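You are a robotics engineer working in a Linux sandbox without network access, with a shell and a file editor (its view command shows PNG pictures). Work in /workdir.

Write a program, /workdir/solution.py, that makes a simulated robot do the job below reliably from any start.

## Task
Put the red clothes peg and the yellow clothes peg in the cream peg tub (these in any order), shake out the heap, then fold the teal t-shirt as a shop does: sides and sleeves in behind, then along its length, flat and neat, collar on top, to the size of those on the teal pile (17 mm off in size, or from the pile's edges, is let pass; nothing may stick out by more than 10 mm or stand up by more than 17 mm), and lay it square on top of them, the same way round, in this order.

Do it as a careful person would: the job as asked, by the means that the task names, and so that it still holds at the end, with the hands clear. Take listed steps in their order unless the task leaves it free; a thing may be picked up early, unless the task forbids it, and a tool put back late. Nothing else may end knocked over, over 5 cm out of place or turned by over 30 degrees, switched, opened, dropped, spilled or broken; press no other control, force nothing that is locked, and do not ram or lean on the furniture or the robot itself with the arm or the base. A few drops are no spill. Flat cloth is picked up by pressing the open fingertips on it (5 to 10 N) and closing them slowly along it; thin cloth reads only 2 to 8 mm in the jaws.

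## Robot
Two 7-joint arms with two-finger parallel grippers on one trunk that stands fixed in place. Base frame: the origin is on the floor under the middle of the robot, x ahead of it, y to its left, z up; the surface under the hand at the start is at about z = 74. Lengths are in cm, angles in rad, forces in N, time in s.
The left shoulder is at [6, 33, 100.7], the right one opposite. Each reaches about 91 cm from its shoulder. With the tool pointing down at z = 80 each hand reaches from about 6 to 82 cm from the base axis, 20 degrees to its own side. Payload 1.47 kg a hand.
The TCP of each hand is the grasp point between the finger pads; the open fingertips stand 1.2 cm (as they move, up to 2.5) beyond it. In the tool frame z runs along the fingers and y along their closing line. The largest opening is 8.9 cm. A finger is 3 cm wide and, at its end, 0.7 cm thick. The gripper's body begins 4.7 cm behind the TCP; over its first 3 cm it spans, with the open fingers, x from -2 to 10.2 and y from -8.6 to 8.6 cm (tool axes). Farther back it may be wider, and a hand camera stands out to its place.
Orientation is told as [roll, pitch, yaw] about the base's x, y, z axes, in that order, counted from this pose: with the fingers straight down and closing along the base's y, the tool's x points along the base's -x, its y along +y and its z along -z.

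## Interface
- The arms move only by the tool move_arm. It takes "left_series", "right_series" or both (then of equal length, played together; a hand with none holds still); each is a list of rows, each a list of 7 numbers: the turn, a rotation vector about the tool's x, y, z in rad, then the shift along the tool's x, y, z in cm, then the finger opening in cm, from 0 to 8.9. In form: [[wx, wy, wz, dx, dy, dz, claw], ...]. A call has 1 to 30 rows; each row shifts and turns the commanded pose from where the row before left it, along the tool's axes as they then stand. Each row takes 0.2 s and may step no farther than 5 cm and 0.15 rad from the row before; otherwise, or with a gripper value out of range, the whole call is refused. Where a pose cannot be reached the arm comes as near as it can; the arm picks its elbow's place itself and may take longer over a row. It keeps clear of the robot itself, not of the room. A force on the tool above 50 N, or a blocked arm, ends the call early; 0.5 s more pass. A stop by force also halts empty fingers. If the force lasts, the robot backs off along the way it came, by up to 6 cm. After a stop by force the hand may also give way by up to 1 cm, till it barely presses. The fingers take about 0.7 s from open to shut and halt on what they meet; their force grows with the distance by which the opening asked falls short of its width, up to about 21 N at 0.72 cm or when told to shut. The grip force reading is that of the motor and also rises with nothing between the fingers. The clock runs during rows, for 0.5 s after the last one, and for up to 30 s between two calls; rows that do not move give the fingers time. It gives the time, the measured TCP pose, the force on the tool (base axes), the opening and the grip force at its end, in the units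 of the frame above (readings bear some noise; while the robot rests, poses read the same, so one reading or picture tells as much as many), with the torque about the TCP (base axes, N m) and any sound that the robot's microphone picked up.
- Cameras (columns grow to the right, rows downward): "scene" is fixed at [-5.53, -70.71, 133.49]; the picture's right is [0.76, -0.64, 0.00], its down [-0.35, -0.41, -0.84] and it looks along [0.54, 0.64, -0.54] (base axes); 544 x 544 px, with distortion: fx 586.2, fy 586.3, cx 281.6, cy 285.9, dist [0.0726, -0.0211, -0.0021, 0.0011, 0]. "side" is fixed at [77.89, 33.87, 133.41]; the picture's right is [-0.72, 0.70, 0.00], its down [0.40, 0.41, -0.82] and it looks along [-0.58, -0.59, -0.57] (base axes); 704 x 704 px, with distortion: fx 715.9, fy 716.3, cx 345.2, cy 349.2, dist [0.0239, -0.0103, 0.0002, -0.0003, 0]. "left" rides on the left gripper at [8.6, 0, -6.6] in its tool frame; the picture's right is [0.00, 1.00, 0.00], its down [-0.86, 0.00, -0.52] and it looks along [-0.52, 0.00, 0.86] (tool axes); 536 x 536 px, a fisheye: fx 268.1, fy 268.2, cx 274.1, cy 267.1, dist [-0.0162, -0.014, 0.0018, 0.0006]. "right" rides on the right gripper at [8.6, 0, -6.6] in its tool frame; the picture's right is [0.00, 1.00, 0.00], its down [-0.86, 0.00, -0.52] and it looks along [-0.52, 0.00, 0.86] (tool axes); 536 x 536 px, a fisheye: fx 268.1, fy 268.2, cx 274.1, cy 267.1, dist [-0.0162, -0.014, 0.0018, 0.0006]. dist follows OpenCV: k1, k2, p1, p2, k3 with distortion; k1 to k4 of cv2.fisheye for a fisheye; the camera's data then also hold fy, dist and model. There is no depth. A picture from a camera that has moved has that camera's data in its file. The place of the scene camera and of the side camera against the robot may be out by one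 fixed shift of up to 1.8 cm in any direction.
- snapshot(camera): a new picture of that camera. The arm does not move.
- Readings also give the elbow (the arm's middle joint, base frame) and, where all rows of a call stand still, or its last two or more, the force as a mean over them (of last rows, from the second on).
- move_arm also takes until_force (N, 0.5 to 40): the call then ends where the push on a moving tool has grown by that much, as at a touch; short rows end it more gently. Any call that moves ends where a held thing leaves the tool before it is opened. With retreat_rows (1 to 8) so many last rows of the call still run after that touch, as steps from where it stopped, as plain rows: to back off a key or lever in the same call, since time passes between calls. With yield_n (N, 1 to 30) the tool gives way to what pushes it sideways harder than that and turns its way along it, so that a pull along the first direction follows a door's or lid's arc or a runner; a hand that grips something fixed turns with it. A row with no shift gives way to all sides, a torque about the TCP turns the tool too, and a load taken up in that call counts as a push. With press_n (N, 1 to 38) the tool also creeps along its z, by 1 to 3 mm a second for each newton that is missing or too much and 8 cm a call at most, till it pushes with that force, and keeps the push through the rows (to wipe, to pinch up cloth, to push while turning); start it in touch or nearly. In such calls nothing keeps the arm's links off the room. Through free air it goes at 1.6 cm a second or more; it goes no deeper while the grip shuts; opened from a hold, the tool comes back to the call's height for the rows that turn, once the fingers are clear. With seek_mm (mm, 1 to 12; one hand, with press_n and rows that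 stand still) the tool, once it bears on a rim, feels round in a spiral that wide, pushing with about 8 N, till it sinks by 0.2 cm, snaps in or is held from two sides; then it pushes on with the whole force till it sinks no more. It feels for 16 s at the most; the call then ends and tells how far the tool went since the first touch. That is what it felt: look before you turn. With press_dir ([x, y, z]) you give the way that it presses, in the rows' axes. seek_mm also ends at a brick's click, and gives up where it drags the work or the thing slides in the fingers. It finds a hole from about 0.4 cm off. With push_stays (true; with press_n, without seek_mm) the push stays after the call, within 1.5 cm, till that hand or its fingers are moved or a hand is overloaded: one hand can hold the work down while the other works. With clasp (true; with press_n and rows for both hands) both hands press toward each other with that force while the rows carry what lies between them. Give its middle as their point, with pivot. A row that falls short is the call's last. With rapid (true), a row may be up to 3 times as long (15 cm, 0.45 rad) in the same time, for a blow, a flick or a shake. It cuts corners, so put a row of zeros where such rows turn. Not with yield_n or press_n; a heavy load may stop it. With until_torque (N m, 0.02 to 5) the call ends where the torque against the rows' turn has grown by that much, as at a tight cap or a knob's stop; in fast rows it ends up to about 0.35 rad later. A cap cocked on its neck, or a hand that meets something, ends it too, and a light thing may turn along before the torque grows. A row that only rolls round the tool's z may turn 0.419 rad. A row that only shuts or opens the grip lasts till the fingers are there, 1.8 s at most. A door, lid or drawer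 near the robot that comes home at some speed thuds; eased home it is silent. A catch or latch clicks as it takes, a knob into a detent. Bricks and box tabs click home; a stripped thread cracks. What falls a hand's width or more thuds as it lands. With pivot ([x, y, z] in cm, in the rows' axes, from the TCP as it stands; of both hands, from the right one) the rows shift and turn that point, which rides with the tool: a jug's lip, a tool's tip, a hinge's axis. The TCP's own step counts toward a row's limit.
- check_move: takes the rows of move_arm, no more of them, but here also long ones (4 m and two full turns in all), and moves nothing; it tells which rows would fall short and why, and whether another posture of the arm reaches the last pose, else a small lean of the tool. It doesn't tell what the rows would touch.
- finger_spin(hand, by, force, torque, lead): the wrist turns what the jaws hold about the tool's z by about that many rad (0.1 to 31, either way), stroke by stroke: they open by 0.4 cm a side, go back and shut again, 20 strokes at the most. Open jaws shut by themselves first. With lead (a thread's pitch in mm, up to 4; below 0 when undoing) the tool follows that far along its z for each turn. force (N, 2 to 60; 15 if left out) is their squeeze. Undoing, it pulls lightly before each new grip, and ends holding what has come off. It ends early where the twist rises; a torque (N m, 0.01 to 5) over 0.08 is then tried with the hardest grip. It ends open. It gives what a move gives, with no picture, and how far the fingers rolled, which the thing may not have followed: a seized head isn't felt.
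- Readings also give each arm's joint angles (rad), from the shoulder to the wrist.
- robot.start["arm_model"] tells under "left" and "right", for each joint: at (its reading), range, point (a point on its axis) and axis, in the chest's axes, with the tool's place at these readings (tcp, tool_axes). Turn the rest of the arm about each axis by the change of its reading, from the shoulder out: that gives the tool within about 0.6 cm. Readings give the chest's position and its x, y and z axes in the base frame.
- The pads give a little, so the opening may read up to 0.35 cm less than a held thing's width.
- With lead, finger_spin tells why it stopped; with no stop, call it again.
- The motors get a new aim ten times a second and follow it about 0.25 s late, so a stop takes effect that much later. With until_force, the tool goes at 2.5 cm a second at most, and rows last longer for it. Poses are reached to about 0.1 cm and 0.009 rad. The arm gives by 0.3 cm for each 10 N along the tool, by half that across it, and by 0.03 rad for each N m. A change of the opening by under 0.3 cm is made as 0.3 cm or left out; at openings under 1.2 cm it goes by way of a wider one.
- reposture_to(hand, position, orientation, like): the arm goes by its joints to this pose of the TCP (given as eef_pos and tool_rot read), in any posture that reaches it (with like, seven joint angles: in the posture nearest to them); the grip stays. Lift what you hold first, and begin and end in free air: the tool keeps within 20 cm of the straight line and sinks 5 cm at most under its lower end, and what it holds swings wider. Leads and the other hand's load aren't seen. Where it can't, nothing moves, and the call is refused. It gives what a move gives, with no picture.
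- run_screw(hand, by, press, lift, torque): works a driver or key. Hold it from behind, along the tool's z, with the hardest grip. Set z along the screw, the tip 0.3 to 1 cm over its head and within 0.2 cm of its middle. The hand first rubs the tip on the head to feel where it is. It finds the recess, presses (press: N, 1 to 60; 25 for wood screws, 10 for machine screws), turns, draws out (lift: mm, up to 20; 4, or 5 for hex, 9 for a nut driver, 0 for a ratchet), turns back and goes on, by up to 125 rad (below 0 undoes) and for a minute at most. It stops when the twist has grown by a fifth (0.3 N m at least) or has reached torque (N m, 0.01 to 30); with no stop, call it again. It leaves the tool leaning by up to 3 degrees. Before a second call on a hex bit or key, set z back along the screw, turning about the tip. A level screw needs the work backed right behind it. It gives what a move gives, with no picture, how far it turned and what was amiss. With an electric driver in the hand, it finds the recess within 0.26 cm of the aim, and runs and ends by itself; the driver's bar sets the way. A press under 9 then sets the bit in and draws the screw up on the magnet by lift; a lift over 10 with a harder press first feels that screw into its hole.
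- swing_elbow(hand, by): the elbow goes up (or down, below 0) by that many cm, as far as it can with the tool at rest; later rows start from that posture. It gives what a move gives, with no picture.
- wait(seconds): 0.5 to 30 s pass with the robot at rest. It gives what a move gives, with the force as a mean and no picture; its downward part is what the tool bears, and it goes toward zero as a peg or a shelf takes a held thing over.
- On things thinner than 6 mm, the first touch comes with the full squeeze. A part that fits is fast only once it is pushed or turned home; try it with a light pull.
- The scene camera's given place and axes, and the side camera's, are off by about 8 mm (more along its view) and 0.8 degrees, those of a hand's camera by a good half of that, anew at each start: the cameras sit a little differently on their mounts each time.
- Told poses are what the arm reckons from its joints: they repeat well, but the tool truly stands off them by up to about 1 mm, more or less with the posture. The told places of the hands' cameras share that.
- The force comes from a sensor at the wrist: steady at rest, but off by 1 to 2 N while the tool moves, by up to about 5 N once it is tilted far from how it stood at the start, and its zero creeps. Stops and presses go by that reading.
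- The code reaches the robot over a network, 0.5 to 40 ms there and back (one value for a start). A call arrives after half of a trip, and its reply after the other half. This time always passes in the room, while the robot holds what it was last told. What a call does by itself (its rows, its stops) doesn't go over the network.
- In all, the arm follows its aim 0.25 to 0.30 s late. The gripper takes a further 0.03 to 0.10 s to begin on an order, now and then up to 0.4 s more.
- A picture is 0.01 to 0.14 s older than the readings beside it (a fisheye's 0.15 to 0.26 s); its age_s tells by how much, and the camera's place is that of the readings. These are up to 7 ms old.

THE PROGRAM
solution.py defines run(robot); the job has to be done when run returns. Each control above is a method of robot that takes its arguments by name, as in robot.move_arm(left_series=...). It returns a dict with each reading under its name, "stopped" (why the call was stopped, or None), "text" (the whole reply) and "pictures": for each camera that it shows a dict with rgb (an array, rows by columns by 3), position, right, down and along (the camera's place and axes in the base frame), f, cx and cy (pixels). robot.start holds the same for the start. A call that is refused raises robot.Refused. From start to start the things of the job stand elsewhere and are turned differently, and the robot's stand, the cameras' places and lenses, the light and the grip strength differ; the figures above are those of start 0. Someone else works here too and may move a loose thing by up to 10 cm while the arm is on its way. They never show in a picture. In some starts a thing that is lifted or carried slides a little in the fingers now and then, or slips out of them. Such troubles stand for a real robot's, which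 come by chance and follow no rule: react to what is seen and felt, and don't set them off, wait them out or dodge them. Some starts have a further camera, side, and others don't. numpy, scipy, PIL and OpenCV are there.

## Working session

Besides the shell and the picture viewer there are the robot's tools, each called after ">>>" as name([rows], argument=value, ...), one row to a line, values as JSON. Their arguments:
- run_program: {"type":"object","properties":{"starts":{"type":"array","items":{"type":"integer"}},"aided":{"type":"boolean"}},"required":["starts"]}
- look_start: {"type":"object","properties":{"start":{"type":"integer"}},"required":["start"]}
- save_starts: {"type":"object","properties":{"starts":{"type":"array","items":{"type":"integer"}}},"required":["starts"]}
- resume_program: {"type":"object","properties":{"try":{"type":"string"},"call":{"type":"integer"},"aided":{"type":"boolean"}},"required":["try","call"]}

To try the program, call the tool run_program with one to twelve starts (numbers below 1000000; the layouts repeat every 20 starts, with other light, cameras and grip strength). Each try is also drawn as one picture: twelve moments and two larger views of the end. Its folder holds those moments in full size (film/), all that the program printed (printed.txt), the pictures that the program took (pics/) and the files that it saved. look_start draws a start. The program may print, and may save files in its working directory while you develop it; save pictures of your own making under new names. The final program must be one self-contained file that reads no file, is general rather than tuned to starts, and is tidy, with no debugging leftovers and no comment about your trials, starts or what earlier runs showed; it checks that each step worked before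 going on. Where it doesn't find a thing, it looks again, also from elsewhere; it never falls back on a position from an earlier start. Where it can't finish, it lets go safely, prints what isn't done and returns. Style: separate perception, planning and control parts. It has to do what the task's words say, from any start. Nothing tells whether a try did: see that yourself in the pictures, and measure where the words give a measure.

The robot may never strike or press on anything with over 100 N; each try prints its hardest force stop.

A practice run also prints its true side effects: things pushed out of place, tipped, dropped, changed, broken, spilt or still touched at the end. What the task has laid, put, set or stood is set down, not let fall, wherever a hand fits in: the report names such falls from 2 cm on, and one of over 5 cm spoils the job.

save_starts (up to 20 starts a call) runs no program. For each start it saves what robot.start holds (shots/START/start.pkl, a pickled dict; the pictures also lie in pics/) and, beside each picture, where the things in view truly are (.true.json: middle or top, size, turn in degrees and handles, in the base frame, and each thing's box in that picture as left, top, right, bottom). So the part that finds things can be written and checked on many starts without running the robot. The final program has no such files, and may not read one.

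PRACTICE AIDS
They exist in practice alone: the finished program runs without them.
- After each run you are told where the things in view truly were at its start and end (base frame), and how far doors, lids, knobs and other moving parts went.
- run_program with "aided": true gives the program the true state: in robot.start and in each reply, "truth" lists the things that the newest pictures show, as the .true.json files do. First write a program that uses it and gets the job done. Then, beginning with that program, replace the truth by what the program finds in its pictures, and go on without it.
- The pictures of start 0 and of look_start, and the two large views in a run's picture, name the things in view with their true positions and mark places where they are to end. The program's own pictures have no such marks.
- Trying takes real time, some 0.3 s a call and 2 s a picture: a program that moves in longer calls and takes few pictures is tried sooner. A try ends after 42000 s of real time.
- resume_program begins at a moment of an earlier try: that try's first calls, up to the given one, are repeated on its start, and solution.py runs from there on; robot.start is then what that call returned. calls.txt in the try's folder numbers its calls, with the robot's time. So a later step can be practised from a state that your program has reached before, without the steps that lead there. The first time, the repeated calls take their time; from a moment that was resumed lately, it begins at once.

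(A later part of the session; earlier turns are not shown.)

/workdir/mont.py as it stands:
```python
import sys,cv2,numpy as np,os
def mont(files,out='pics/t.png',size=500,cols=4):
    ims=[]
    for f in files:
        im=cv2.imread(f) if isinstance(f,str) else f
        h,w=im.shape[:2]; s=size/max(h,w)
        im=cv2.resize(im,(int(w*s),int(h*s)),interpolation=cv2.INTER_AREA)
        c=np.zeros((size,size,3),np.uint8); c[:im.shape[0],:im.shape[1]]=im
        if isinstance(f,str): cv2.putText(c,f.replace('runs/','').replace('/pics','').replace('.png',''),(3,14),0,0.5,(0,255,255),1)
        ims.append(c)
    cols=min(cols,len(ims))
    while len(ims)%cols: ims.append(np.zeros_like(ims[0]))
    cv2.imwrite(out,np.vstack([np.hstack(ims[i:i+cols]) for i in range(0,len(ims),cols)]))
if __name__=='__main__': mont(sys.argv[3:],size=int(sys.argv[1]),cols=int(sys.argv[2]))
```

```bash
cd /workdir; cat dev/fin.py; cat dev/hang.py; cat dev/steps.py; ls runs/024_start104 | tr '\n' ' '
```

```text
"""fin.py run tag starts... : stack in the pile frame; tag = name in 'where' of the picture (last one is used)"""
exec(open('/workdir/dev/tvs.py').read().split("if __name__")[0])
run,tag=sys.argv[1:3]; ims=[]
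for s in sys.argv[3:]:
    d=f'runs/{run}_start{s}'
    fs=[f for f in sorted(glob.glob(d+'/v*_right.pkl')) if tag in pk(f)['where']]
    if not fs: continue
    P,p=pic(fs[-1]); T=p.get('truth') or []
    pile=[t for t in T if 'folded' in t['name'] and t['centre'][2]>77.3]
    if pile: c=np.array(pile[0]['centre'][:2]); a=np.radians(pile[0]['yaw']+90)
    else: c,a=pk(sorted(glob.glob(d+'/p*.pk'))[-1])['pile'][0]
    fr=Place(c,a); res=.06
    u,v=np.meshgrid(np.arange(15,-15,-res),np.arange(15,-15,-res),indexing='ij'); w=fr.world(np.stack([u,v],-1))
    im=cv2.remap(P.rgb,P.pixels(np.dstack([w,np.full_like(u,80.3)])).astype(np.float32),None,cv2.INTER_CUBIC)[...,::-1].copy()
    im=enh(im,130/np.median(P.rgb[P.usable()>0].max(-1)))
    q=lambda x,y:(int((15-y)/res),int((15-x)/res))
    cv2.rectangle(im,q(11.45,9.45),q(-11.45,-9.45),(0,0,255),1)
    cv2.putText(im,f'{run}_{s}',(3,22),0,.8,(0,0,0),2); ims.append(im)
    for t in T:
        if t['name']=='teal t-shirt': print(s,'corners',fr.local(np.array(t['corners'])[:,:2]).round(1).tolist(),'top',t['top_z'],'neck',fr.local(t['neck'][:2]).round(1),'hem',fr.local(np.array(t['own_corners'])[:2,:2]).round(1).tolist())
mont(ims,size=400,cols=4 if len(ims)>6 else 3)
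import sys,glob,cv2,numpy as np
sys.path.insert(0,'/workdir')
from mont import mont
run,cam=sys.argv[1:3]; idx=[int(i) for i in sys.argv[3].split(',')]; ims=[]
for s in sys.argv[4:]:
    fs=sorted(glob.glob(f'runs/{run}_start{s}/o*_{cam}_carry_packet.jpg'))
    for i in idx if fs else []:
        im=cv2.imread(fs[i]); im=np.clip(255*(im/255*1.6)**.85,0,255).astype(np.uint8); cv2.putText(im,f'{s}/{i}',(3,20),0,.7,(0,0,255),2); ims.append(im)
mont(ims,size=400 if len(ims)<=12 else 266,cols=4 if len(ims)<=12 else 6)
"""steps.py run starts... : last four looks (flat, side 1, side 2, halved) + stack, in the shirt's frame"""
exec(open('/workdir/dev/tvs.py').read().split("if __name__")[0])
def looks(d):
    fs=[f for f in sorted(glob.glob(d+'/v*_right.pkl')) if 'look_at_shirt' in pk(f)['where']]
    k=max(i for i,f in enumerate(fs) if 'spread_out' in pk(f)['where'])
    return fs[k:]
def sil(f):
    n=int(f.split('/v')[-1][:3]); P,p=pic(f); Lp,_=pic(f.replace(f'v{n:03d}_right',f'v{n-1:03d}_left'))
    return Silhouette([Lp,P],Place(*p['board'])),Lp,P,p
def view(fr,Lp,P,p,a0,a1,w,z=74.6,res=.1):
    u,v=np.meshgrid(np.arange(a1,a0,-res),np.arange(w,-w,-res),indexing='ij'); W=fr.world(np.stack([u,v],-1)); W3=np.dstack([W,np.full_like(u,z)])
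    ims=[cv2.remap(Q.rgb,Q.pixels(W3).astype(np.float32),None,cv2.INTER_CUBIC)[...,::-1].astype(np.float32)*130/np.median(Q.rgb[Q.usable()>0].max(-1)) for Q in (Lp,P)]
    im=enh(np.where((W[...,1]>(Lp.position[1]+P.position[1])/2)[...,None],ims[0],ims[1]))
    q=lambda x,y:(int((w-y)/res),int((a1-x)/res))
    for s in (1,-1): cv2.line(im,q(a0,s*9.45),q(a1,s*9.45),(0,0,255),1)
    for t in p.get('truth') or []:
        if t['name']=='teal t-shirt':
            for c,col in zip(t['own_corners']+[t['neck']],[(0,0,255),(0,0,255),(255,0,255),(255,0,255),(255,255,255)]): cv2.circle(im,q(*fr.local(c[:2])),4,col,1)
    return im
if __name__=='__main__':
    run=sys.argv[1]; rows=[]
    for s in sys.argv[2:]:
        d=f'runs/{run}_start{s}'; fs=looks(d); S=[sil(f) for f in fs[:4]]; fr=S[0][0].lying().place
        ims=[view(fr,*x[1:],-2,47,w) for x,w in zip(S,(25,25,14,14))]
        row=np.hstack(ims); cv2.putText(row,f'{run}_{s}',(3,22),0,.8,(0,0,0),2); rows.append(row)
    im=np.vstack(rows); k=min(1,1500/im.shape[0]); cv2.imwrite('pics/t.png',cv2.resize(im,None,fx=k,fy=k,interpolation=cv2.INTER_AREA))
calls.txt film film.png h139_left.jpg h140_right.jpg h144_left.jpg h145_right.jpg h149_left.jpg h150_right.jpg h154_left.jpg h155_right.jpg h159_left.jpg h160_right.jpg log.txt o051_look.jpg o055_take_up.jpg o057_shake_out.jpg o059_shake_out.jpg o061_shake_out.jpg o063_shake_out.jpg o069_look.jpg o073_take_up.jpg o075_lay_down.jpg o077_lay_down.jpg o082_look.jpg o086_fold_over.jpg o088_fold_over.jpg o093_look.jpg o097_fold_over.jpg o099_fold_over.jpg o104_look.jpg o108_fold_over.jpg o110_fold_over.jpg o112_fold_over.jpg o116_look.jpg o119_look.jpg o125_look.jpg o128_look.jpg o131_look.jpg o135_look.jpg o138_scene_carry_packet.jpg o139_side_carry_packet.jpg o143_scene_carry_packet.jpg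 o144_side_carry_packet.jpg o148_scene_carry_packet.jpg o149_side_carry_packet.jpg o153_scene_carry_packet.jpg o154_side_carry_packet.jpg o158_scene_carry_packet.jpg o159_side_carry_packet.jpg o164_look.jpg o168_look.jpg o171_look.jpg p131.pk p171.pk pics printed.txt solution.py v002_left.pkl v003_right.pkl v005_left.pkl v006_right.pkl v008_left.pkl v009_right.pkl v011_left.pkl v012_right.pkl v014_right.pkl v016_right.pkl v018_right.pkl v023_right.pkl v030_right.pkl v032_right.pkl v034_right.pkl v039_right.pkl v046_right.pkl v049_left.pkl v050_right.pkl v067_left.pkl v068_right.pkl v080_left.pkl v081_right.pkl v091_left.pkl v092_right.pkl v102_left.pkl v103_right.pkl v114_left.pkl v115_right.pkl v118_right.pkl v124_right.pkl v127_right.pkl v130_right.pkl v133_left.pkl v134_right.pkl v163_right.pkl v167_right.pkl v170_right.pkl v176_right.pkl v178_right.pkl v180_right.pkl 
```

```bash
cd /workdir; for s in 112 111 117 104 110 109 113 100 101 108 105 102; do echo == $s; grep -E "VAR|Mishap|END|overhang|force|TIMEOUT" runs/024_start$s/log.txt | grep -v until_force | cut -c1-260; done
```

```text
== 112
VAR B0
#116 t=157.2 rt=71 n=7 fold/fold_over L[27.3, 3.8, 76.8] F[-0.3, 1.3, 5.8] g2.4 e[11, 28, 130] R[26.9, -9.9, 76.7] F[-0.8, 0.2, 2.4] g3.28 e[6, -30, 130] press_n=6 stopped in row 4 (right hand): the force on the tool passed its limit at 64 N (the reading stops
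   !! Mishap ('the shirt did not fold in half',) ['fold']
END 6439
== 111
VAR B1
#129 t=184.6 rt=99 n=7 fold/fold_over L[28.4, 2.5, 76.9] F[0.8, 0.2, 3.0] g1.55 e[12, 28, 129] R[27.4, -10.9, 76.8] F[0.6, -0.6, 3.1] g1.8 e[6, -30, 130] press_n=6 stopped in row 6 (right hand): the force on the tool passed its limit at 50 N (the reading left 
TIMEOUT
END 9061
== 117
VAR B2
TIMEOUT
END 9013
== 104
VAR B3
   > overhang 0.48781293937855175
END 8758
== 110
VAR B0
#117 t=157.4 rt=70 n=7 fold/fold_over L[28.0, 5.6, 76.8] F[1.1, 0.5, 3.2] g2.44 e[10, 28, 130] R[26.9, -8.0, 76.7] F[1.2, 0.0, 3.7] g2.36 e[8, -29, 130] press_n=6 stopped in row 4 (left hand): the force on the tool passed its limit at 51 N (the readings stops 
   > overhang 1.6579535998765635
TIMEOUT
END 9029
== 109
VAR B1
TIMEOUT
END 9238
== 113
VAR B2
   > overhang 0.6079811074439885
TIMEOUT
END 9036
== 100
VAR B3
#105 t=137.3 rt=156 n=7 fold/fold_over L[27.7, 3.6, 76.8] F[0.9, 0.3, 3.6] g1.44 e[11, 28, 130] R[26.9, -10.3, 76.7] F[0.4, -0.8, 3.9] g1.4 e[6, -30, 130] press_n=6 stopped in row 5 (right hand): the force on the tool passed its limit at 50 N (the reading left
   > overhang 1.2336013917021056
END 7856
== 101
VAR A0
   > overhang 0.8634639113269245
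END 8248
== 108
VAR A1
#159 t=202.0 rt=280 n=8 carry_packet/carry_packet L[42.2, 5.8, 76.9] F[0.6, 2.0, 3.8] g1.65 j[-0.3,0.4,0.8,2.4,0.1,0.3,-3.0] R[39.9, -9.6, 77.1] F[0.5, 0.7, 3.6] g1.43 j[0.0,0.2,0.6,2.6,0.6,0.2,-3.1] press_n=6 stopped in row 6 (right hand): the force on the to
TIMEOUT
END 9061
== 105
VAR A0
   > overhang 1.169399713128536
TIMEOUT
END 9014
== 102
VAR A1
#147 t=191.5 rt=142 n=8 carry_packet/carry_packet L[40.8, 2.4, 77.1] F[-0.9, -1.0, 3.9] g1.52 j[-0.0,0.4,0.7,2.4,0.2,0.3,-2.9] R[38.0, -11.7, 76.9] F[2.7, 0.8, 15.0] g1.52 j[0.2,0.1,0.4,2.7,0.6,0.2,-3.0] press_n=6 stopped in row 6 (right hand): the force on th
   > overhang 0.493415672698875
TIMEOUT
END 9077
```

```bash
cd /workdir; python dev/fin.py 024 carry_packet 104 110 109 113 100 101 108 105 102
```

```text
104 corners [[-9.6, 9.4], [-9.2, -9.3], [10.6, -6.6], [8.4, 8.8]] top 83.3 neck [9.3 2. ] hem [[8.9, 3.3], [7.2, -2.9]]
110 corners [[-12.3, 6.0], [-7.1, -10.0], [11.0, -4.8], [9.2, 8.6]] top 85.3 neck [ 6.6 -3.9] hem [[8.6, 4.6], [5.9, -1.3]]
113 corners [[-10.0, -8.3], [9.2, -7.8], [10.1, 8.5], [-10.2, 9.5]] top 83.2 neck [10.3 -0.1] hem [[7.4, 1.6], [7.1, -1.2]]
100 corners [[-9.7, 10.0], [-10.4, -9.8], [11.0, -7.4], [10.3, 6.8]] top 83.4 neck [ 9.6 -0.7] hem [[7.0, 1.8], [4.7, -3.8]]
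101 corners [[-9.6, -8.9], [9.4, -8.9], [9.6, 9.0], [-9.7, 10.1]] top 82.9 neck [ 8.9 -1.6] hem [[10.3, 3.6], [9.7, -2.2]]
105 corners [[-9.7, 10.8], [-11.0, -8.1], [8.0, -8.3], [9.3, 9.0]] top 83.8 neck [ 8.6 -1. ] hem [[9.4, 4.3], [8.4, -2.8]]
102 corners [[-9.4, 9.6], [-9.0, -7.7], [9.1, -8.7], [9.5, 8.6]] top 83.7 neck [ 9.4 -1. ] hem [[10.3, 3.1], [10.2, -3.5]]
```

View /workdir/pics/t.png

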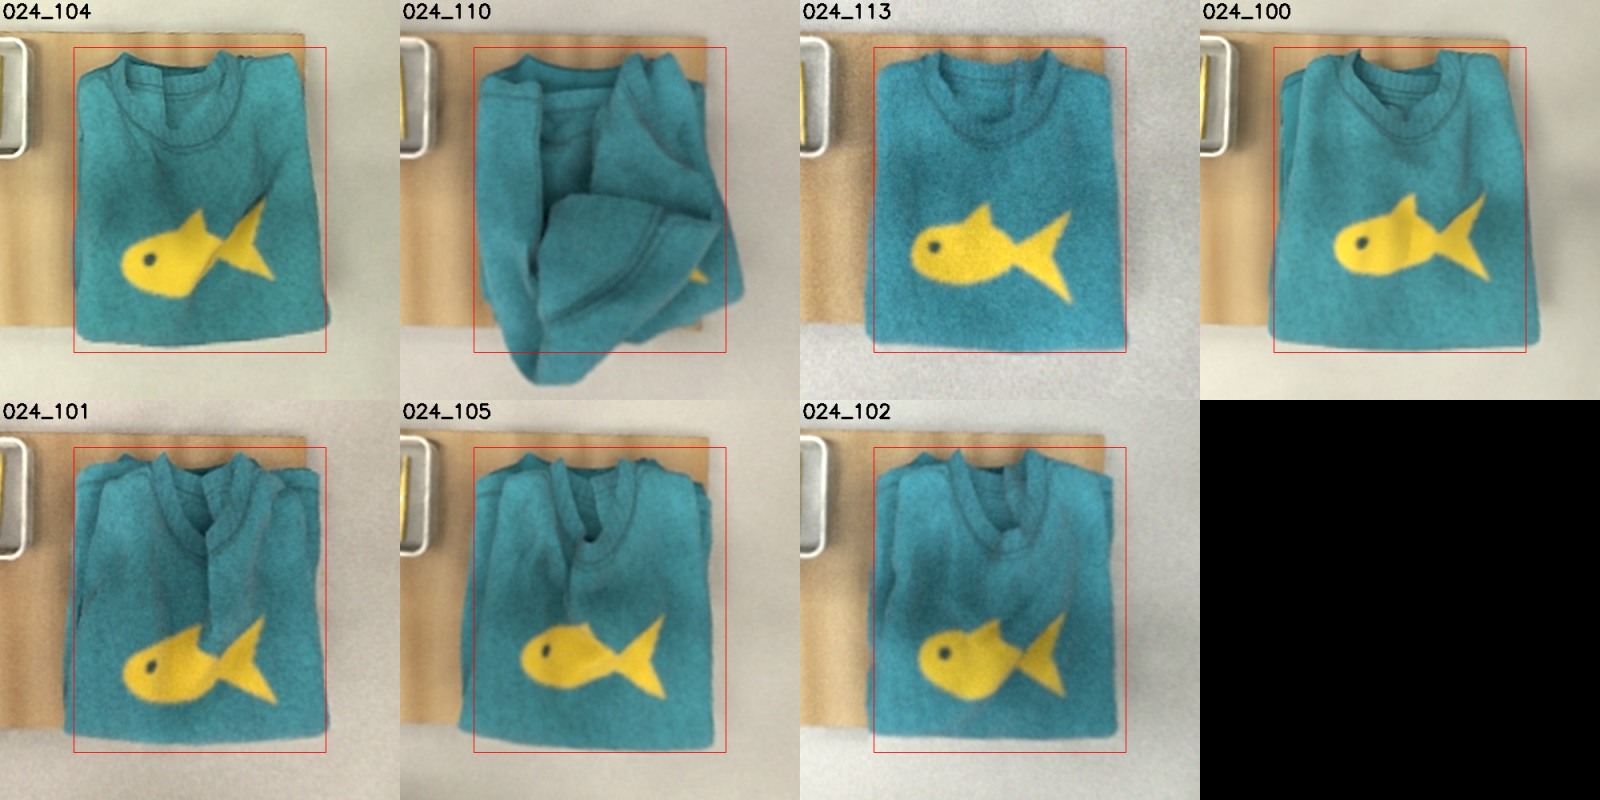

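```bash
cd /workdir; for s in 112 111 117 104 110 109 113 100 101 108 105 102; do echo == $s $(grep VAR runs/024_start$s/log.txt); awk '/> length_fold|> side_fold \(1/{p=1} p' runs/024_start$s/log.txt | grep -E "fold/fold_over|carry_packet/carry_packet|length_fold|packet_frame" | tail -n 14 | sed -E 's/ [ej]\[[^]]*\]//g; s/carry_packet\/carry_packet/cp/; s/fold\/fold_over/fo/; s/, /,/g' | cut -c1-215; done | head -120
```

```text
== 112 VAR B0
#105 t=142.5 rt=74 n=8 fo L[40.8,-21.2,77.0] F[-0.5,0.4,2.5] g3.04 R[66.7,-17.6,77.1] F[0.1,-0.1,0.6] g3.04  
#106 t=144.6 rt=275 n=7 fo L[40.7,-20.1,77.0] F[0.4,-1.9,4.9] g0.52 R[66.8,-16.6,76.7] F[-0.3,-2.1,6.4] g0.36 press_n=6  
#107 t=147.3 rt=346 n=11 fo L[40.3,-4.4,78.2] F[-1.2,-2.2,0.0] g0.52 R[66.3,-7.0,77.3] F[0.0,0.0,0.0] g0.36  
#109 t=150.4 rt=141 n=8 fo L[40.2,-1.6,86.6] F[-0.2,-0.1,-0.5] g2.52 R[66.2,-3.2,85.5] F[-0.1,-0.1,-0.1] g2.44  
   > length_fold (0,[array([-9.34, 9.12]),array([-9.34, 9.27]),array([-9.39, 8.6 ]),array([-9.53, 8.53])])
#115 t=155.8 rt=39 n=10 fo L[27.1,3.9,76.7] F[-0.4,0.8,5.0] g4.48 R[26.7,-10.1,76.7] F[0.2,-0.3,0.7] g4.48  
#116 t=157.2 rt=71 n=7 fo L[27.3,3.8,76.8] F[-0.3,1.3,5.8] g2.4 R[26.9,-9.9,76.7] F[-0.8,0.2,2.4] g3.28 press_n=6 stopped in row 4 (right hand): the force on the tool passed its limit at 64 N (the reading stops so f
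#117 t=160.9 rt=81 n=15 fo L[68.0,4.7,78.5] F[-0.3,-1.3,0.0] g0.0 R[69.2,-9.4,78.7] F[-0.2,-0.3,0.5] g0.0  stops so far: 1,the hardest at 64 N
#118 t=163.9 rt=42 n=8 fo L[74.7,4.8,86.9] F[0.0,-0.1,0.4] g2.48 R[75.8,-9.3,86.7] F[0.2,-0.3,0.3] g2.48  stops so far: 1,the hardest at 64 N
== 111 VAR B1
#118 t=169.7 rt=40 n=8 fo L[38.4,-23.1,77.0] F[-0.7,-0.2,4.0] g3.04 R[64.9,-21.4,76.9] F[0.0,-0.1,0.3] g3.04  
#119 t=171.7 rt=130 n=7 fo L[38.4,-22.0,76.9] F[0.1,-1.8,4.8] g0.43 R[65.1,-20.2,76.6] F[-1.3,-1.7,6.2] g0.25 press_n=6  
#120 t=174.5 rt=176 n=11 fo L[39.1,-6.1,78.3] F[1.6,0.0,-0.3] g0.4 R[65.4,-10.5,77.5] F[-0.1,-0.2,0.4] g0.25  
#122 t=177.5 rt=107 n=8 fo L[39.2,-3.2,86.6] F[0.1,0.2,-0.2] g2.51 R[65.5,-6.7,85.5] F[-0.1,-0.1,0.3] g2.51  
   > length_fold (0,[array([-8.2 , 9.07]),array([-8.96, 8.93]),array([-9.16, 8.75]),array([-9.28, 8.8 ])])
#128 t=183.1 rt=48 n=10 fo L[27.5,2.7,76.7] F[-0.3,0.0,0.1] g5.27 R[26.3,-11.1,76.7] F[-0.1,-0.4,0.4] g5.33  
#129 t=184.6 rt=99 n=7 fo L[28.4,2.5,76.9] F[0.8,0.2,3.0] g1.55 R[27.4,-10.9,76.8] F[0.6,-0.6,3.1] g1.8 press_n=6 stopped in row 6 (right hand): the force on the tool passed its limit at 50 N (the reading left hand 
#130 t=188.2 rt=360 n=15 fo L[66.0,0.5,78.6] F[0.8,0.2,0.6] g0.53 R[66.3,-13.2,78.6] F[0.1,0.2,2.2] g0.43  stops so far: 1,the hardest at 50 N
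#132 t=191.3 rt=242 n=8 fo L[72.6,0.2,86.8] F[-0.1,-0.2,-0.3] g2.51 R[72.9,-13.4,86.4] F[-0.1,-0.1,0.4] g2.48  stops so far: 1,the hardest at 50 N
   > packet_frame ((Place(origin=array([59.39,-6.1 ]),angle=-0.029001656960768063),np.float64(22.08524855529595)),'len',array([-10.96, 10.67]),array([-10.8 , 11.42]),'w',array([-9.24, 9.09]),array([-8.75, 8.79]))
#159 t=219.1 rt=75 n=7 cp L[65.4,2.1,76.9] F[0.3,0.4,0.5] g5.21 R[64.9,-14.4,76.9] F[-0.2,-0.4,1.4] g5.24  stops so far: 1,the hardest at 50 N
#160 t=221.2 rt=267 n=8 cp L[65.4,0.7,76.8] F[1.9,1.2,2.3] g0.71 R[64.9,-12.7,76.8] F[-0.4,-0.5,3.6] g0.71 press_n=6  stops so far: 1,the hardest at 50 N
#165 t=224.5 rt=379 n=11 cp L[54.2,0.8,100.8] F[2.1,-0.7,-0.2] g0.65 R[53.8,-12.3,100.8] F[-0.5,1.0,-0.1] g0.68  stops so far: 1,the hardest at 50 N
#170 t=228.9 rt=348 n=17 cp L[32.8,-35.5,100.7] F[2.0,-0.8,-0.3] g0.65 R[33.0,-48.8,100.7] F[-0.5,1.1,-0.2] g0.68  stops so far: 1,the hardest at 50 N
== 117 VAR B2
#94 t=126.0 rt=74 n=8 fo L[38.2,-21.4,77.0] F[-0.4,-0.4,4.3] g3.04 R[66.2,-18.3,76.9] F[0.3,-0.1,0.3] g3.04  
#95 t=127.9 rt=131 n=7 fo L[38.2,-20.4,77.1] F[-0.2,-1.4,4.5] g0.48 R[66.2,-17.0,76.7] F[0.5,-0.6,4.3] g0.16 press_n=6  
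#96 t=130.7 rt=257 n=11 fo L[38.3,-2.7,78.4] F[0.5,0.3,0.1] g0.48 R[66.2,-6.5,77.4] F[0.4,0.3,0.9] g0.16  
#98 t=133.2 rt=144 n=8 fo L[38.3,0.2,86.8] F[0.2,0.0,0.1] g2.48 R[66.2,-2.8,85.4] F[0.2,0.2,-0.6] g2.48  
   > length_fold (0,[array([-9.4 , 9.04]),array([-9.5 , 8.98]),array([-9.26, 8.75]),array([-9.49, 8.51])])
#104 t=137.9 rt=39 n=10 fo L[28.6,5.0,76.6] F[-0.1,0.1,0.6] g5.31 R[26.4,-8.9,76.8] F[0.1,0.0,0.3] g5.29  
#105 t=140.1 rt=135 n=7 fo L[30.0,5.0,76.8] F[0.6,0.6,3.1] g1.31 R[27.9,-9.0,76.8] F[-0.2,0.1,1.0] g1.15 press_n=6  left hand out of reach,approached as far as the arm can: row 5 (row 5: joint 7 at its end (1 is at 
#106 t=143.9 rt=396 n=15 fo L[64.2,4.7,77.6] F[0.1,1.3,7.0] g0.48 R[66.2,-9.5,78.7] F[0.1,0.1,1.8] g0.39  
#108 t=145.5 rt=100 n=8 fo L[67.4,4.6,78.2] F[-0.3,0.2,0.0] g2.53 R[70.4,-9.4,78.8] F[0.3,0.3,0.0] g2.48  left hand out of reach,approached as far as the arm can: row 5 (row 5: the arm is stretched; short by 0.9 cm 
== 104 VAR B3
#98 t=130.3 rt=122 n=8 fo L[34.5,-2.9,86.8] F[-0.5,-0.4,0.0] g2.5 R[65.4,-4.0,85.4] F[0.1,0.3,-0.5] g2.53  
   > length_fold (0,[array([-8.43, 8.87]),array([-8.69, 8.99]),array([-8.63, 8.65]),array([-8.76, 8.5 ])])
#105 t=136.4 rt=75 n=10 fo L[26.6,2.5,76.8] F[-0.1,-0.2,0.3] g4.48 R[26.6,-11.5,76.6] F[-0.7,-0.2,2.2] g4.48  
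#106 t=138.1 rt=233 n=7 fo L[27.6,2.5,76.8] F[-0.3,-1.0,3.2] g1.31 R[27.7,-11.5,76.8] F[-0.7,1.1,0.6] g1.31 press_n=6  left hand out of reach,approached as far as the arm can: row 5 (row 5: joint 7 at its end (1 is 
#107 t=141.8 rt=487 n=15 fo L[65.5,4.4,77.2] F[-4.4,1.8,19.0] g0.29 R[67.0,-9.8,79.0] F[-0.5,0.9,1.4] g0.35  
#109 t=143.2 rt=140 n=3 fo L[65.5,4.1,77.6] F[-1.6,-0.3,4.4] g0.29 R[67.0,-9.6,78.7] F[-0.3,0.9,1.3] g0.35  
#111 t=145.8 rt=123 n=8 fo L[72.7,4.6,86.5] F[-0.3,0.1,-0.3] g2.5 R[74.2,-9.3,86.7] F[0.0,0.2,-0.6] g2.43  
   > packet_frame ((Place(origin=array([59.27,-3.2 ]),angle=0.058326385559254845),np.float64(20.57681116035687)),'len',array([-10.1 ,  9.92]),array([-10.28, 10.66]),'w',array([-9.  , 9.03]),array([-8.6 , 8.61]))
#136 t=169.8 rt=56 n=7 cp L[63.8,5.4,76.9] F[-0.3,-0.1,0.7] g5.18 R[64.7,-11.1,76.9] F[-0.1,0.3,0.4] g5.18  
#137 t=172.0 rt=207 n=8 cp L[63.8,3.8,76.9] F[-0.7,1.5,4.0] g0.9 R[64.6,-9.5,76.8] F[0.3,-1.3,2.5] g0.77 press_n=6  
#142 t=175.6 rt=326 n=14 cp L[52.9,3.0,100.5] F[-0.1,-0.3,-0.4] g0.83 R[53.5,-10.1,100.6] F[0.0,0.3,-0.6] g0.7  
#147 t=179.8 rt=624 n=17 cp L[31.0,-32.3,101.5] F[-0.1,-0.5,-0.6] g0.83 R[30.5,-45.5,101.4] F[0.3,0.2,-0.3] g0.7  
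#152 t=183.7 rt=511 n=16 cp L[47.5,-32.4,82.6] F[-0.5,0.1,0.4] g0.83 R[47.4,-45.8,82.6] F[-0.5,-0.2,0.0] g0.7  
#157 t=186.5 rt=81 n=6 cp L[47.7,-29.4,94.0] F[-0.1,-0.4,-0.1] g4.96 R[47.3,-48.8,94.0] F[-0.3,0.1,-0.2] g5.06  
== 110 VAR B0
#107 t=145.5 rt=244 n=11 fo L[40.2,-4.0,78.3] F[0.2,0.4,0.2] g0.44 R[66.1,-6.4,77.5] F[-0.1,-0.3,1.8] g0.24  
#109 t=148.6 rt=124 n=8 fo L[40.2,-1.1,86.6] F[-0.1,0.1,0.3] g2.52 R[66.0,-2.5,85.4] F[-0.2,0.0,0.6] g2.44  
   > length_fold (0,[array([-9.38, 8.62]),array([-9.99, 8.61]),array([-9.86, 7.84]),array([-10.01,  8.14])])
#116 t=156.2 rt=32 n=10 fo L[27.9,5.7,76.7] F[0.0,0.2,1.1] g4.56 R[26.7,-8.1,76.7] F[-0.3,-0.2,1.1] g4.44  
#117 t=157.4 rt=70 n=7 fo L[28.0,5.6,76.8] F[1.1,0.5,3.2] g2.44 R[26.9,-8.0,76.7] F[1.2,0.0,3.7] g2.36 press_n=6 stopped in row 4 (left hand): the force on the tool passed its limit at 51 N (the readings stops so fa
#118 t=161.2 rt=230 n=15 fo L[67.9,4.9,78.3] F[-0.2,0.3,0.4] g0.0 R[68.9,-8.8,78.5] F[-0.4,0.2,0.8] g0.32  stops so far: 1,the hardest at 51 N
#120 t=164.2 rt=126 n=8 fo L[74.5,4.9,86.8] F[0.0,0.2,0.1] g2.48 R[75.6,-8.7,86.6] F[0.1,0.1,0.4] g2.52  stops so far: 1,the hardest at 51 N
   > packet_frame ((Place(origin=array([59.14,-1.85]),angle=-0.008196629343204531),np.float64(20.17616649875592)),'len',array([-11.18,  8.92]),array([-10.05, 11.26]),'w',array([-9.14, 9.31]),array([-8.91, 8.95]))
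#147 t=191.3 rt=39 n=7 cp L[64.0,7.1,76.9] F[0.1,-0.2,0.3] g4.48 R[63.9,-10.8,77.0] F[-0.9,-0.1,2.7] g4.48  stops so far: 1,the hardest at 51 N
#148 t=193.5 rt=177 n=8 cp L[63.9,5.8,76.8] F[0.1,0.8,2.8] g0.44 R[64.0,-9.7,77.0] F[0.1,-1.4,5.5] g0.68 press_n=6  stops so far: 1,the hardest at 51 N
#153 t=196.5 rt=393 n=11 cp L[53.0,5.9,101.0] F[0.2,0.3,-0.3] g0.44 R[52.8,-9.4,100.8] F[-0.3,0.3,-0.5] g0.64  stops so far: 1,the hardest at 51 N
#158 t=200.7 rt=437 n=17 cp L[32.1,-30.2,100.6] F[0.2,0.3,0.1] g0.44 R[32.1,-45.6,100.6] F[-0.3,0.3,0.2] g0.64  stops so far: 1,the hardest at 51 N
#163 t=204.2 rt=449 n=13 cp L[47.9,-30.0,82.6] F[0.4,0.3,0.4] g0.44 R[48.1,-45.4,82.6] F[-0.9,-0.1,1.1] g0.64  stops so far: 1,the hardest at 51 N
#168 t=206.4 rt=170 n=6 cp L[47.8,-27.0,94.1] F[-0.1,0.2,0.1] g5.0 R[48.0,-48.5,94.0] F[-0.3,0.3,0.6] g5.0  stops so far: 1,the hardest at 51 N
== 109 VAR B1
#108 t=153.8 rt=185 n=11 fo L[36.3,-4.0,78.3] F[0.2,0.0,0.2] g0.24 R[66.8,-6.5,77.4] F[0.4,0.2,1.2] g0.2  
#110 t=156.8 rt=114 n=8 fo L[36.2,-1.2,86.6] F[0.0,0.1,0.0] g2.48 R[66.7,-2.7,85.5] F[0.3,0.2,0.5] g2.48  
   > length_fold (0,[array([-9.18, 8.7 ]),array([-9.6 , 8.73]),array([-9.48, 8.62]),array([-9.49, 8.65])])
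#117 t=164.5 rt=83 n=10 fo L[27.6,4.0,76.8] F[0.4,0.1,0.3] g5.32 R[26.9,-9.7,76.6] F[0.1,0.2,0.7] g5.29  
#118 t=166.6 rt=121 n=7 fo L[29.0,4.0,76.8] F[-0.5,-0.5,5.0] g1.39 R[28.3,-9.6,77.0] F[0.6,0.1,0.3] g1.39 press_n=6  left hand out of reach,approached as far as the arm can: row 5 (row 5: joint 7 at its end (1 is at
#119 t=170.4 rt=309 n=15 fo L[64.9,4.8,77.1] F[-2.2,0.2,12.1] g0.65 R[66.3,-9.2,78.9] F[0.4,0.7,1.8] g0.44  
#121 t=171.7 rt=270 n=3 fo L[64.7,4.7,77.9] F[-0.1,-0.2,0.8] g0.56 R[66.2,-8.9,78.7] F[-0.1,0.4,2.2] g0.44  
#123 t=174.7 rt=169 n=8 fo L[71.8,4.9,86.5] F[0.4,0.1,0.1] g2.52 R[73.3,-8.8,86.5] F[0.6,0.0,0.2] g2.45  
   > packet_frame ((Place(origin=array([59.27,-2.34]),angle=0.008320391803307015),np.float64(21.569923289279075)),'len',array([-10.77,  9.93]),array([-10.57, 11.79]),'w',array([-9.32, 9.3 ]),array([-8.97, 9.05]))
#148 t=199.0 rt=132 n=7 cp L[64.7,6.5,76.9] F[0.1,0.1,0.3] g5.2 R[64.9,-11.0,76.9] F[-0.2,-0.3,1.4] g5.2  
#149 t=201.2 rt=201 n=8 cp L[64.8,4.9,76.8] F[1.0,1.7,2.6] g0.71 R[64.9,-9.6,76.9] F[-0.5,-1.4,3.9] g0.8 press_n=6  
#154 t=204.1 rt=317 n=11 cp L[53.6,4.7,100.8] F[0.5,0.4,-0.5] g0.65 R[53.8,-9.5,100.8] F[-1.0,0.7,0.9] g0.77  
#159 t=208.2 rt=354 n=17 cp L[32.8,-31.8,100.7] F[0.4,0.4,-0.5] g0.65 R[32.8,-45.9,100.7] F[-0.6,0.7,1.4] g0.77  
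#164 t=211.5 rt=242 n=13 cp L[48.4,-31.1,82.7] F[0.3,0.4,0.1] g0.65 R[48.9,-45.6,82.7] F[-1.0,0.3,1.5] g0.77  
== 113 VAR B2
#111 t=150.1 rt=217 n=11 fo L[40.8,-10.8,78.2] F[0.5,0.2,0.0] g0.41 R[67.0,-16.4,77.4] F[-0.2,-0.4,0.9] g0.2  
#113 t=153.1 rt=115 n=8 fo L[41.2,-8.0,86.7] F[0.4,0.1,0.1] g2.52 R[67.4,-12.6,85.6] F[0.2,-0.2,-0.3] g2.52  
   > length_fold (0,[array([-8.85, 8.16]),array([-9.26, 8.41]),array([-9.21, 8.72]),array([-9.4 , 8.85])])
#120 t=160.2 rt=30 n=11 fo L[30.1,0.0,76.8] F[0.2,-0.1,0.1] g5.24 R[28.2,-14.0,76.8] F[0.8,0.0,0.1] g5.32  
#121 t=162.7 rt=149 n=7 fo L[32.0,-0.3,77.0] F[0.8,0.4,1.6] g0.8 R[30.2,-14.1,76.8] F[0.8,-0.2,4.0] g0.44 press_n=6  
#122 t=166.3 rt=266 n=15 fo L[67.5,-4.3,78.8] F[0.4,0.1,0.4] g0.48 R[66.6,-18.4,78.7] F[0.4,0.1,0.4] g0.44  
#124 t=169.3 rt=122 n=8 fo L[74.0,-5.0,86.9] F[0.5,0.0,0.1] g2.48 R[73.2,-19.1,86.6] F[0.2,0.2,-0.2] g2.52  
   > packet_frame ((Place(origin=array([ 61.15,-10.72]),angle=-0.1361110230089988),np.float64(21.634138464997996)),'len',array([-10.74, 10.72]),array([-10.62, 10.87]),'w',array([-8.79, 8.85]),array([-8.67, 8.63]))
#151 t=196.2 rt=46 n=7 cp L[67.8,-3.0,77.0] F[0.3,-0.2,0.5] g4.52 R[65.3,-20.1,76.9] F[0.4,-0.7,1.2] g4.49  
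#152 t=198.3 rt=237 n=8 cp L[67.7,-4.2,76.8] F[0.7,1.6,3.5] g0.8 R[65.5,-18.9,76.8] F[1.1,-2.6,3.4] g0.59 press_n=6  
#157 t=201.9 rt=487 n=14 cp L[56.6,-2.9,100.5] F[0.7,-0.3,-0.4] g0.71 R[54.5,-17.2,100.6] F[1.6,-0.8,-1.7] g0.53  
#162 t=205.9 rt=407 n=16 cp L[31.2,-35.6,101.5] F[0.6,-0.5,-0.4] g0.71 R[30.0,-50.4,101.5] F[2.1,-0.4,-1.6] g0.53  
#167 t=209.9 rt=456 n=16 cp L[48.1,-37.2,82.6] F[0.7,0.1,0.0] g0.71 R[46.8,-51.9,82.6] F[0.9,-1.0,-0.7] g0.53  
#172 t=212.6 rt=91 n=6 cp L[48.4,-34.2,94.1] F[0.8,0.0,0.1] g5.0 R[46.6,-54.9,94.0] F[1.1,-0.8,-1.0] g5.0  
== 100 VAR B3
#96 t=127.2 rt=221 n=11 fo L[39.6,-4.8,78.3] F[0.0,0.5,0.4] g0.44 R[65.5,-6.0,77.4] F[-0.9,-0.6,0.7] g0.16  
#98 t=130.2 rt=317 n=8 fo L[39.4,-1.8,86.7] F[-0.2,-0.1,0.1] g2.48 R[65.4,-2.2,85.4] F[-0.6,-0.5,-0.1] g2.48  
   > length_fold (0,[array([-9.09, 8.19]),array([-9.54, 8.7 ]),array([-9.3 , 8.82]),array([-9.34, 8.64])])
#104 t=135.8 rt=174 n=10 fo L[27.0,3.7,76.7] F[-0.3,-0.1,0.4] g4.52 R[26.2,-10.6,77.0] F[-0.7,-0.5,0.5] g4.52  
#105 t=137.3 rt=156 n=7 fo L[27.7,3.6,76.8] F[0.9,0.3,3.6] g1.44 R[26.9,-10.3,76.7] F[0.4,-0.8,3.9] g1.4 press_n=6 stopped in row 5 (right hand): the force on the tool passed its limit at 50 N (the reading left hand
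#106 t=140.9 rt=382 n=15 fo L[66.3,5.3,78.4] F[0.2,0.3,2.5] g0.32 R[68.1,-8.5,78.5] F[-0.5,-0.2,0.6] g0.32  stops so far: 1,the hardest at 50 N
#108 t=143.2 rt=209 n=8 fo L[73.0,5.5,86.6] F[0.2,0.2,-0.3] g2.48 R[74.8,-8.1,86.8] F[-0.5,-0.5,0.1] g2.52  stops so far: 1,the hardest at 50 N
   > packet_frame ((Place(origin=array([59.13,-1.87]),angle=0.04678245723239449),np.float64(22.07119142939875)),'len',array([-10.9 , 10.57]),array([-11.06, 11.6 ]),'w',array([-9.31, 9.38]),array([-8.73, 8.83]))
#134 t=167.5 rt=87 n=7 cp L[64.5,6.9,77.0] F[-0.1,0.1,1.7] g5.16 R[65.2,-9.9,76.8] F[-0.6,-0.6,2.8] g5.2  stops so far: 1,the hardest at 50 N
#135 t=169.7 rt=248 n=8 cp L[64.4,5.3,77.0] F[0.1,1.5,2.8] g0.72 R[65.1,-8.4,76.9] F[0.5,-1.7,4.7] g0.72 press_n=6  stops so far: 1,the hardest at 50 N
#140 t=173.2 rt=297 n=14 cp L[53.4,4.7,100.6] F[-0.1,0.7,0.5] g0.68 R[54.1,-8.7,100.6] F[0.0,0.3,0.2] g0.68  stops so far: 1,the hardest at 50 N
#145 t=178.1 rt=371 n=17 cp L[32.0,-31.4,101.4] F[0.0,0.9,0.4] g0.68 R[32.2,-44.9,101.7] F[-0.1,0.7,0.2] g0.68  stops so far: 1,the hardest at 50 N
#150 t=182.1 rt=397 n=16 cp L[49.0,-31.4,82.7] F[-0.4,0.7,1.0] g0.68 R[48.9,-45.0,82.6] F[-0.8,-0.2,0.9] g0.64  stops so far: 1,the hardest at 50 N
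#155 t=184.1 rt=223 n=6 cp L[49.0,-28.3,94.0] F[0.0,0.7,0.7] g5.0 R[48.9,-48.0,94.1] F[-0.3,-0.1,0.3] g4.96  stops so far: 1,the hardest at 50 N
== 101 VAR A0
#94 t=122.6 rt=208 n=11 fo L[39.6,-2.0,78.2] F[-0.7,0.8,1.4] g0.35 R[66.0,-5.2,77.3] F[-0.2,-0.2,1.3] g0.2  
#96 t=125.0 rt=169 n=8 fo L[39.5,0.9,86.7] F[-0.3,0.2,-0.1] g2.53 R[65.9,-1.4,85.5] F[0.2,-0.1,0.0] g2.49  
#103 t=130.7 rt=69 n=10 fo L[67.4,5.0,77.1] F[-0.6,-0.3,1.3] g3.17 R[67.5,-7.8,77.0] F[0.2,0.2,0.8] g3.23  
#104 t=132.7 rt=272 n=7 fo L[66.2,4.7,77.1] F[0.8,-1.6,5.6] g0.35 R[66.4,-7.8,76.9] F[1.2,-0.8,5.9] g0.33 press_n=6  
#105 t=136.5 rt=384 n=15 fo L[27.3,4.0,78.6] F[0.1,-1.4,-0.1] g0.33 R[27.7,-8.6,78.6] F[-0.2,-0.2,0.5] g0.33  
#107 t=138.8 rt=248 n=8 fo L[20.6,3.9,86.9] F[-0.3,0.1,0.0] g2.53 R[21.1,-8.8,86.8] F[0.5,-0.1,0.0] g2.53  
   > packet_frame ((Place(origin=array([35.17,-2.06]),angle=-3.0932919142858952),np.float64(20.884527040836574)),'len',array([-10.35, 10.7 ]),array([-10.42, 10.34]),'w',array([-9.29, 9.29]),array([-9.05, 9.09]))
   > packet_frame ((Place(origin=array([45.46,-0.94]),angle=3.1176837405445887),np.float64(21.178349527532372)),'len',array([-10.48, 10.69]),array([-10.37, 10.49]),'w',array([-9.02, 9.  ]),array([-8.92, 9.09]))
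#143 t=177.8 rt=54 n=18 cp L[40.4,8.1,76.9] F[-0.9,0.4,1.3] g4.55 R[40.0,-9.9,76.9] F[0.3,0.0,0.5] g4.55  
```

```bash
cd /workdir; grep -h "passed its limit" runs/024_start*/calls.txt | head -3 | cut -c1-600; head -5 runs/024_start112/calls.txt | cut -c1-300; python dev/steps.py 024 112 111 117
```

```text
1 2.2 s move_arm
2 2.3 s snapshot
3 2.3 s snapshot
4 4.5 s move_arm
5 4.5 s snapshot
```

View /workdir/pics/t.png

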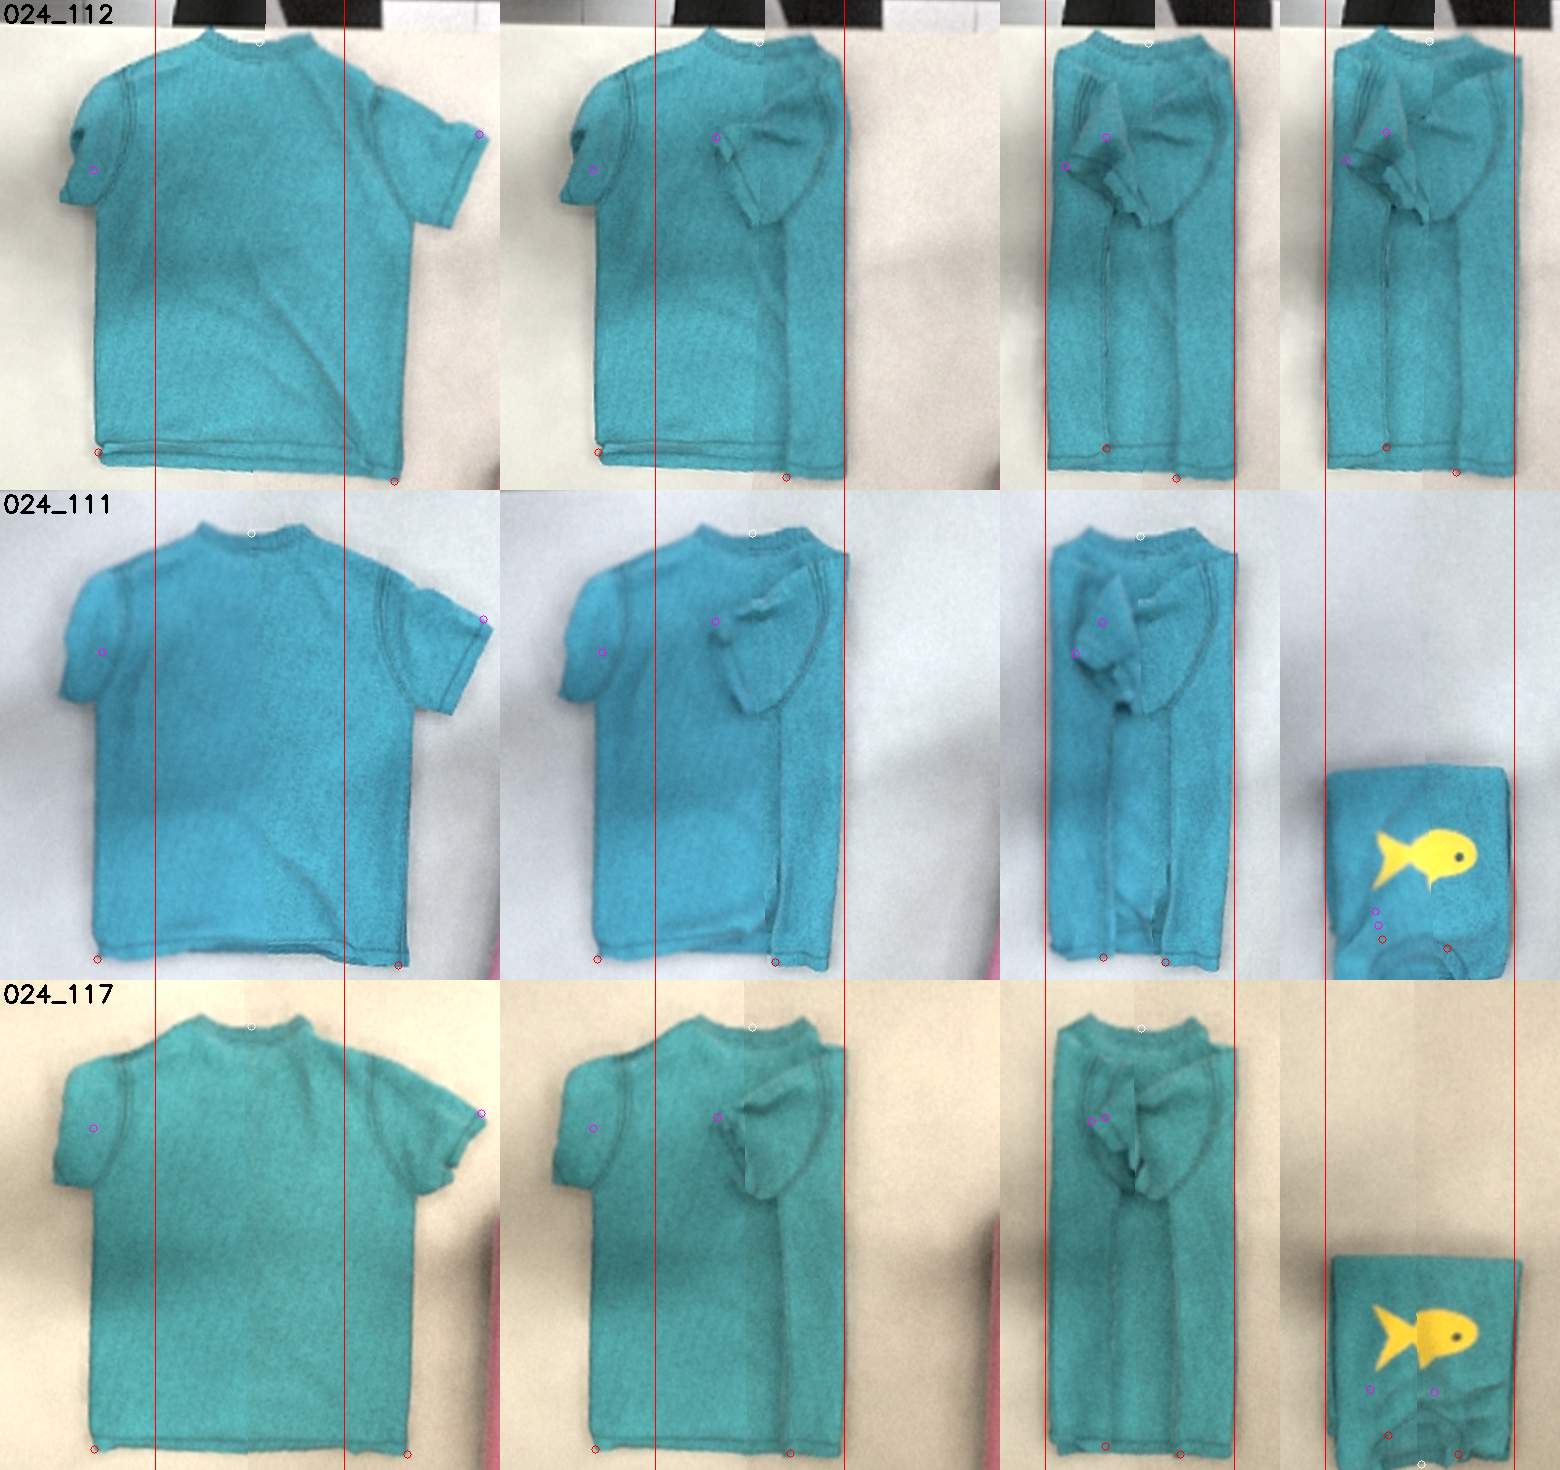

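```bash
cd /workdir; grep -E "passed its limit|out of reach" runs/024_start*/log.txt | sed 's/runs.024_start//; s/log.txt//; s/, /,/g' | cut -c1-620
```

```text
100/:#105 t=137.3 rt=156 n=7 fold/fold_over L[27.7,3.6,76.8] F[0.9,0.3,3.6] g1.44 e[11,28,130] R[26.9,-10.3,76.7] F[0.4,-0.8,3.9] g1.4 e[6,-30,130] press_n=6 stopped in row 5 (right hand): the force on the tool passed its limit at 50 N (the reading left hand out of reach,approached as far as the arm can: row 5 (row 5: joint 7 at its end (1 is at the shoulder); short by 0.3 cm and 0.087 rad) | stops so far: 1,the hardest at 50 N
102/:#147 t=191.5 rt=142 n=8 carry_packet/carry_packet L[40.8,2.4,77.1] F[-0.9,-1.0,3.9] g1.52 j[-0.0,0.4,0.7,2.4,0.2,0.3,-2.9] R[38.0,-11.7,76.9] F[2.7,0.8,15.0] g1.52 j[0.2,0.1,0.4,2.7,0.6,0.2,-3.0] press_n=6 stopped in row 6 (right hand): the force on the tool passed its limit at 73 N (the reading stops so far: 1,the hardest at 73 N
104/:#106 t=138.1 rt=233 n=7 fold/fold_over L[27.6,2.5,76.8] F[-0.3,-1.0,3.2] g1.31 e[10,27,130] R[27.7,-11.5,76.8] F[-0.7,1.1,0.6] g1.31 e[4,-29,130] press_n=6  left hand out of reach,approached as far as the arm can: row 5 (row 5: joint 7 at its end (1 is at the shoulder); short by 0.3 cm and 0.087 rad)
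108/:#159 t=202.0 rt=280 n=8 carry_packet/carry_packet L[42.2,5.8,76.9] F[0.6,2.0,3.8] g1.65 j[-0.3,0.4,0.8,2.4,0.1,0.3,-3.0] R[39.9,-9.6,77.1] F[0.5,0.7,3.6] g1.43 j[0.0,0.2,0.6,2.6,0.6,0.2,-3.1] press_n=6 stopped in row 6 (right hand): the force on the tool passed its limit at 63 N (the reading stops so far: 1,the hardest at 63 N
109/:#118 t=166.6 rt=121 n=7 fold/fold_over L[29.0,4.0,76.8] F[-0.5,-0.5,5.0] g1.39 e[11,28,130] R[28.3,-9.6,77.0] F[0.6,0.1,0.3] g1.39 e[7,-30,130] press_n=6  left hand out of reach,approached as far as the arm can: row 5 (row 5: joint 7 at its end (1 is at the shoulder); short by 0.3 cm and 0.07 rad)
110/:#117 t=157.4 rt=70 n=7 fold/fold_over L[28.0,5.6,76.8] F[1.1,0.5,3.2] g2.44 e[10,28,130] R[26.9,-8.0,76.7] F[1.2,0.0,3.7] g2.36 e[8,-29,130] press_n=6 stopped in row 4 (left hand): the force on the tool passed its limit at 51 N (the readings stops so far: 1,the hardest at 51 N
111/:#129 t=184.6 rt=99 n=7 fold/fold_over L[28.4,2.5,76.9] F[0.8,0.2,3.0] g1.55 e[12,28,129] R[27.4,-10.9,76.8] F[0.6,-0.6,3.1] g1.8 e[6,-30,130] press_n=6 stopped in row 6 (right hand): the force on the tool passed its limit at 50 N (the reading left hand out of reach,approached as far as the arm can: row 5 (row 5: joint 7 at its end (1 is at the shoulder); short by 0.2 cm and 0.052 rad) | stops so far: 1,the hardest at 50 N
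112/:#116 t=157.2 rt=71 n=7 fold/fold_over L[27.3,3.8,76.8] F[-0.3,1.3,5.8] g2.4 e[11,28,130] R[26.9,-9.9,76.7] F[-0.8,0.2,2.4] g3.28 e[6,-30,130] press_n=6 stopped in row 4 (right hand): the force on the tool passed its limit at 64 N (the reading stops so far: 1,the hardest at 64 N
117/:#105 t=140.1 rt=135 n=7 fold/fold_over L[30.0,5.0,76.8] F[0.6,0.6,3.1] g1.31 e[12,28,130] R[27.9,-9.0,76.8] F[-0.2,0.1,1.0] g1.15 e[7,-29,130] press_n=6  left hand out of reach,approached as far as the arm can: row 5 (row 5: joint 7 at its end (1 is at the shoulder); short by 0.2 cm and 0.052 rad)
117/:#108 t=145.5 rt=100 n=8 fold/fold_over L[67.4,4.6,78.2] F[-0.3,0.2,0.0] g2.53 e[33,22,103] R[70.4,-9.4,78.8] F[0.3,0.3,0.0] g2.48 e[34,-24,106]  left hand out of reach,approached as far as the arm can: row 5 (row 5: the arm is stretched; short by 0.9 cm and 0.017 rad)
```

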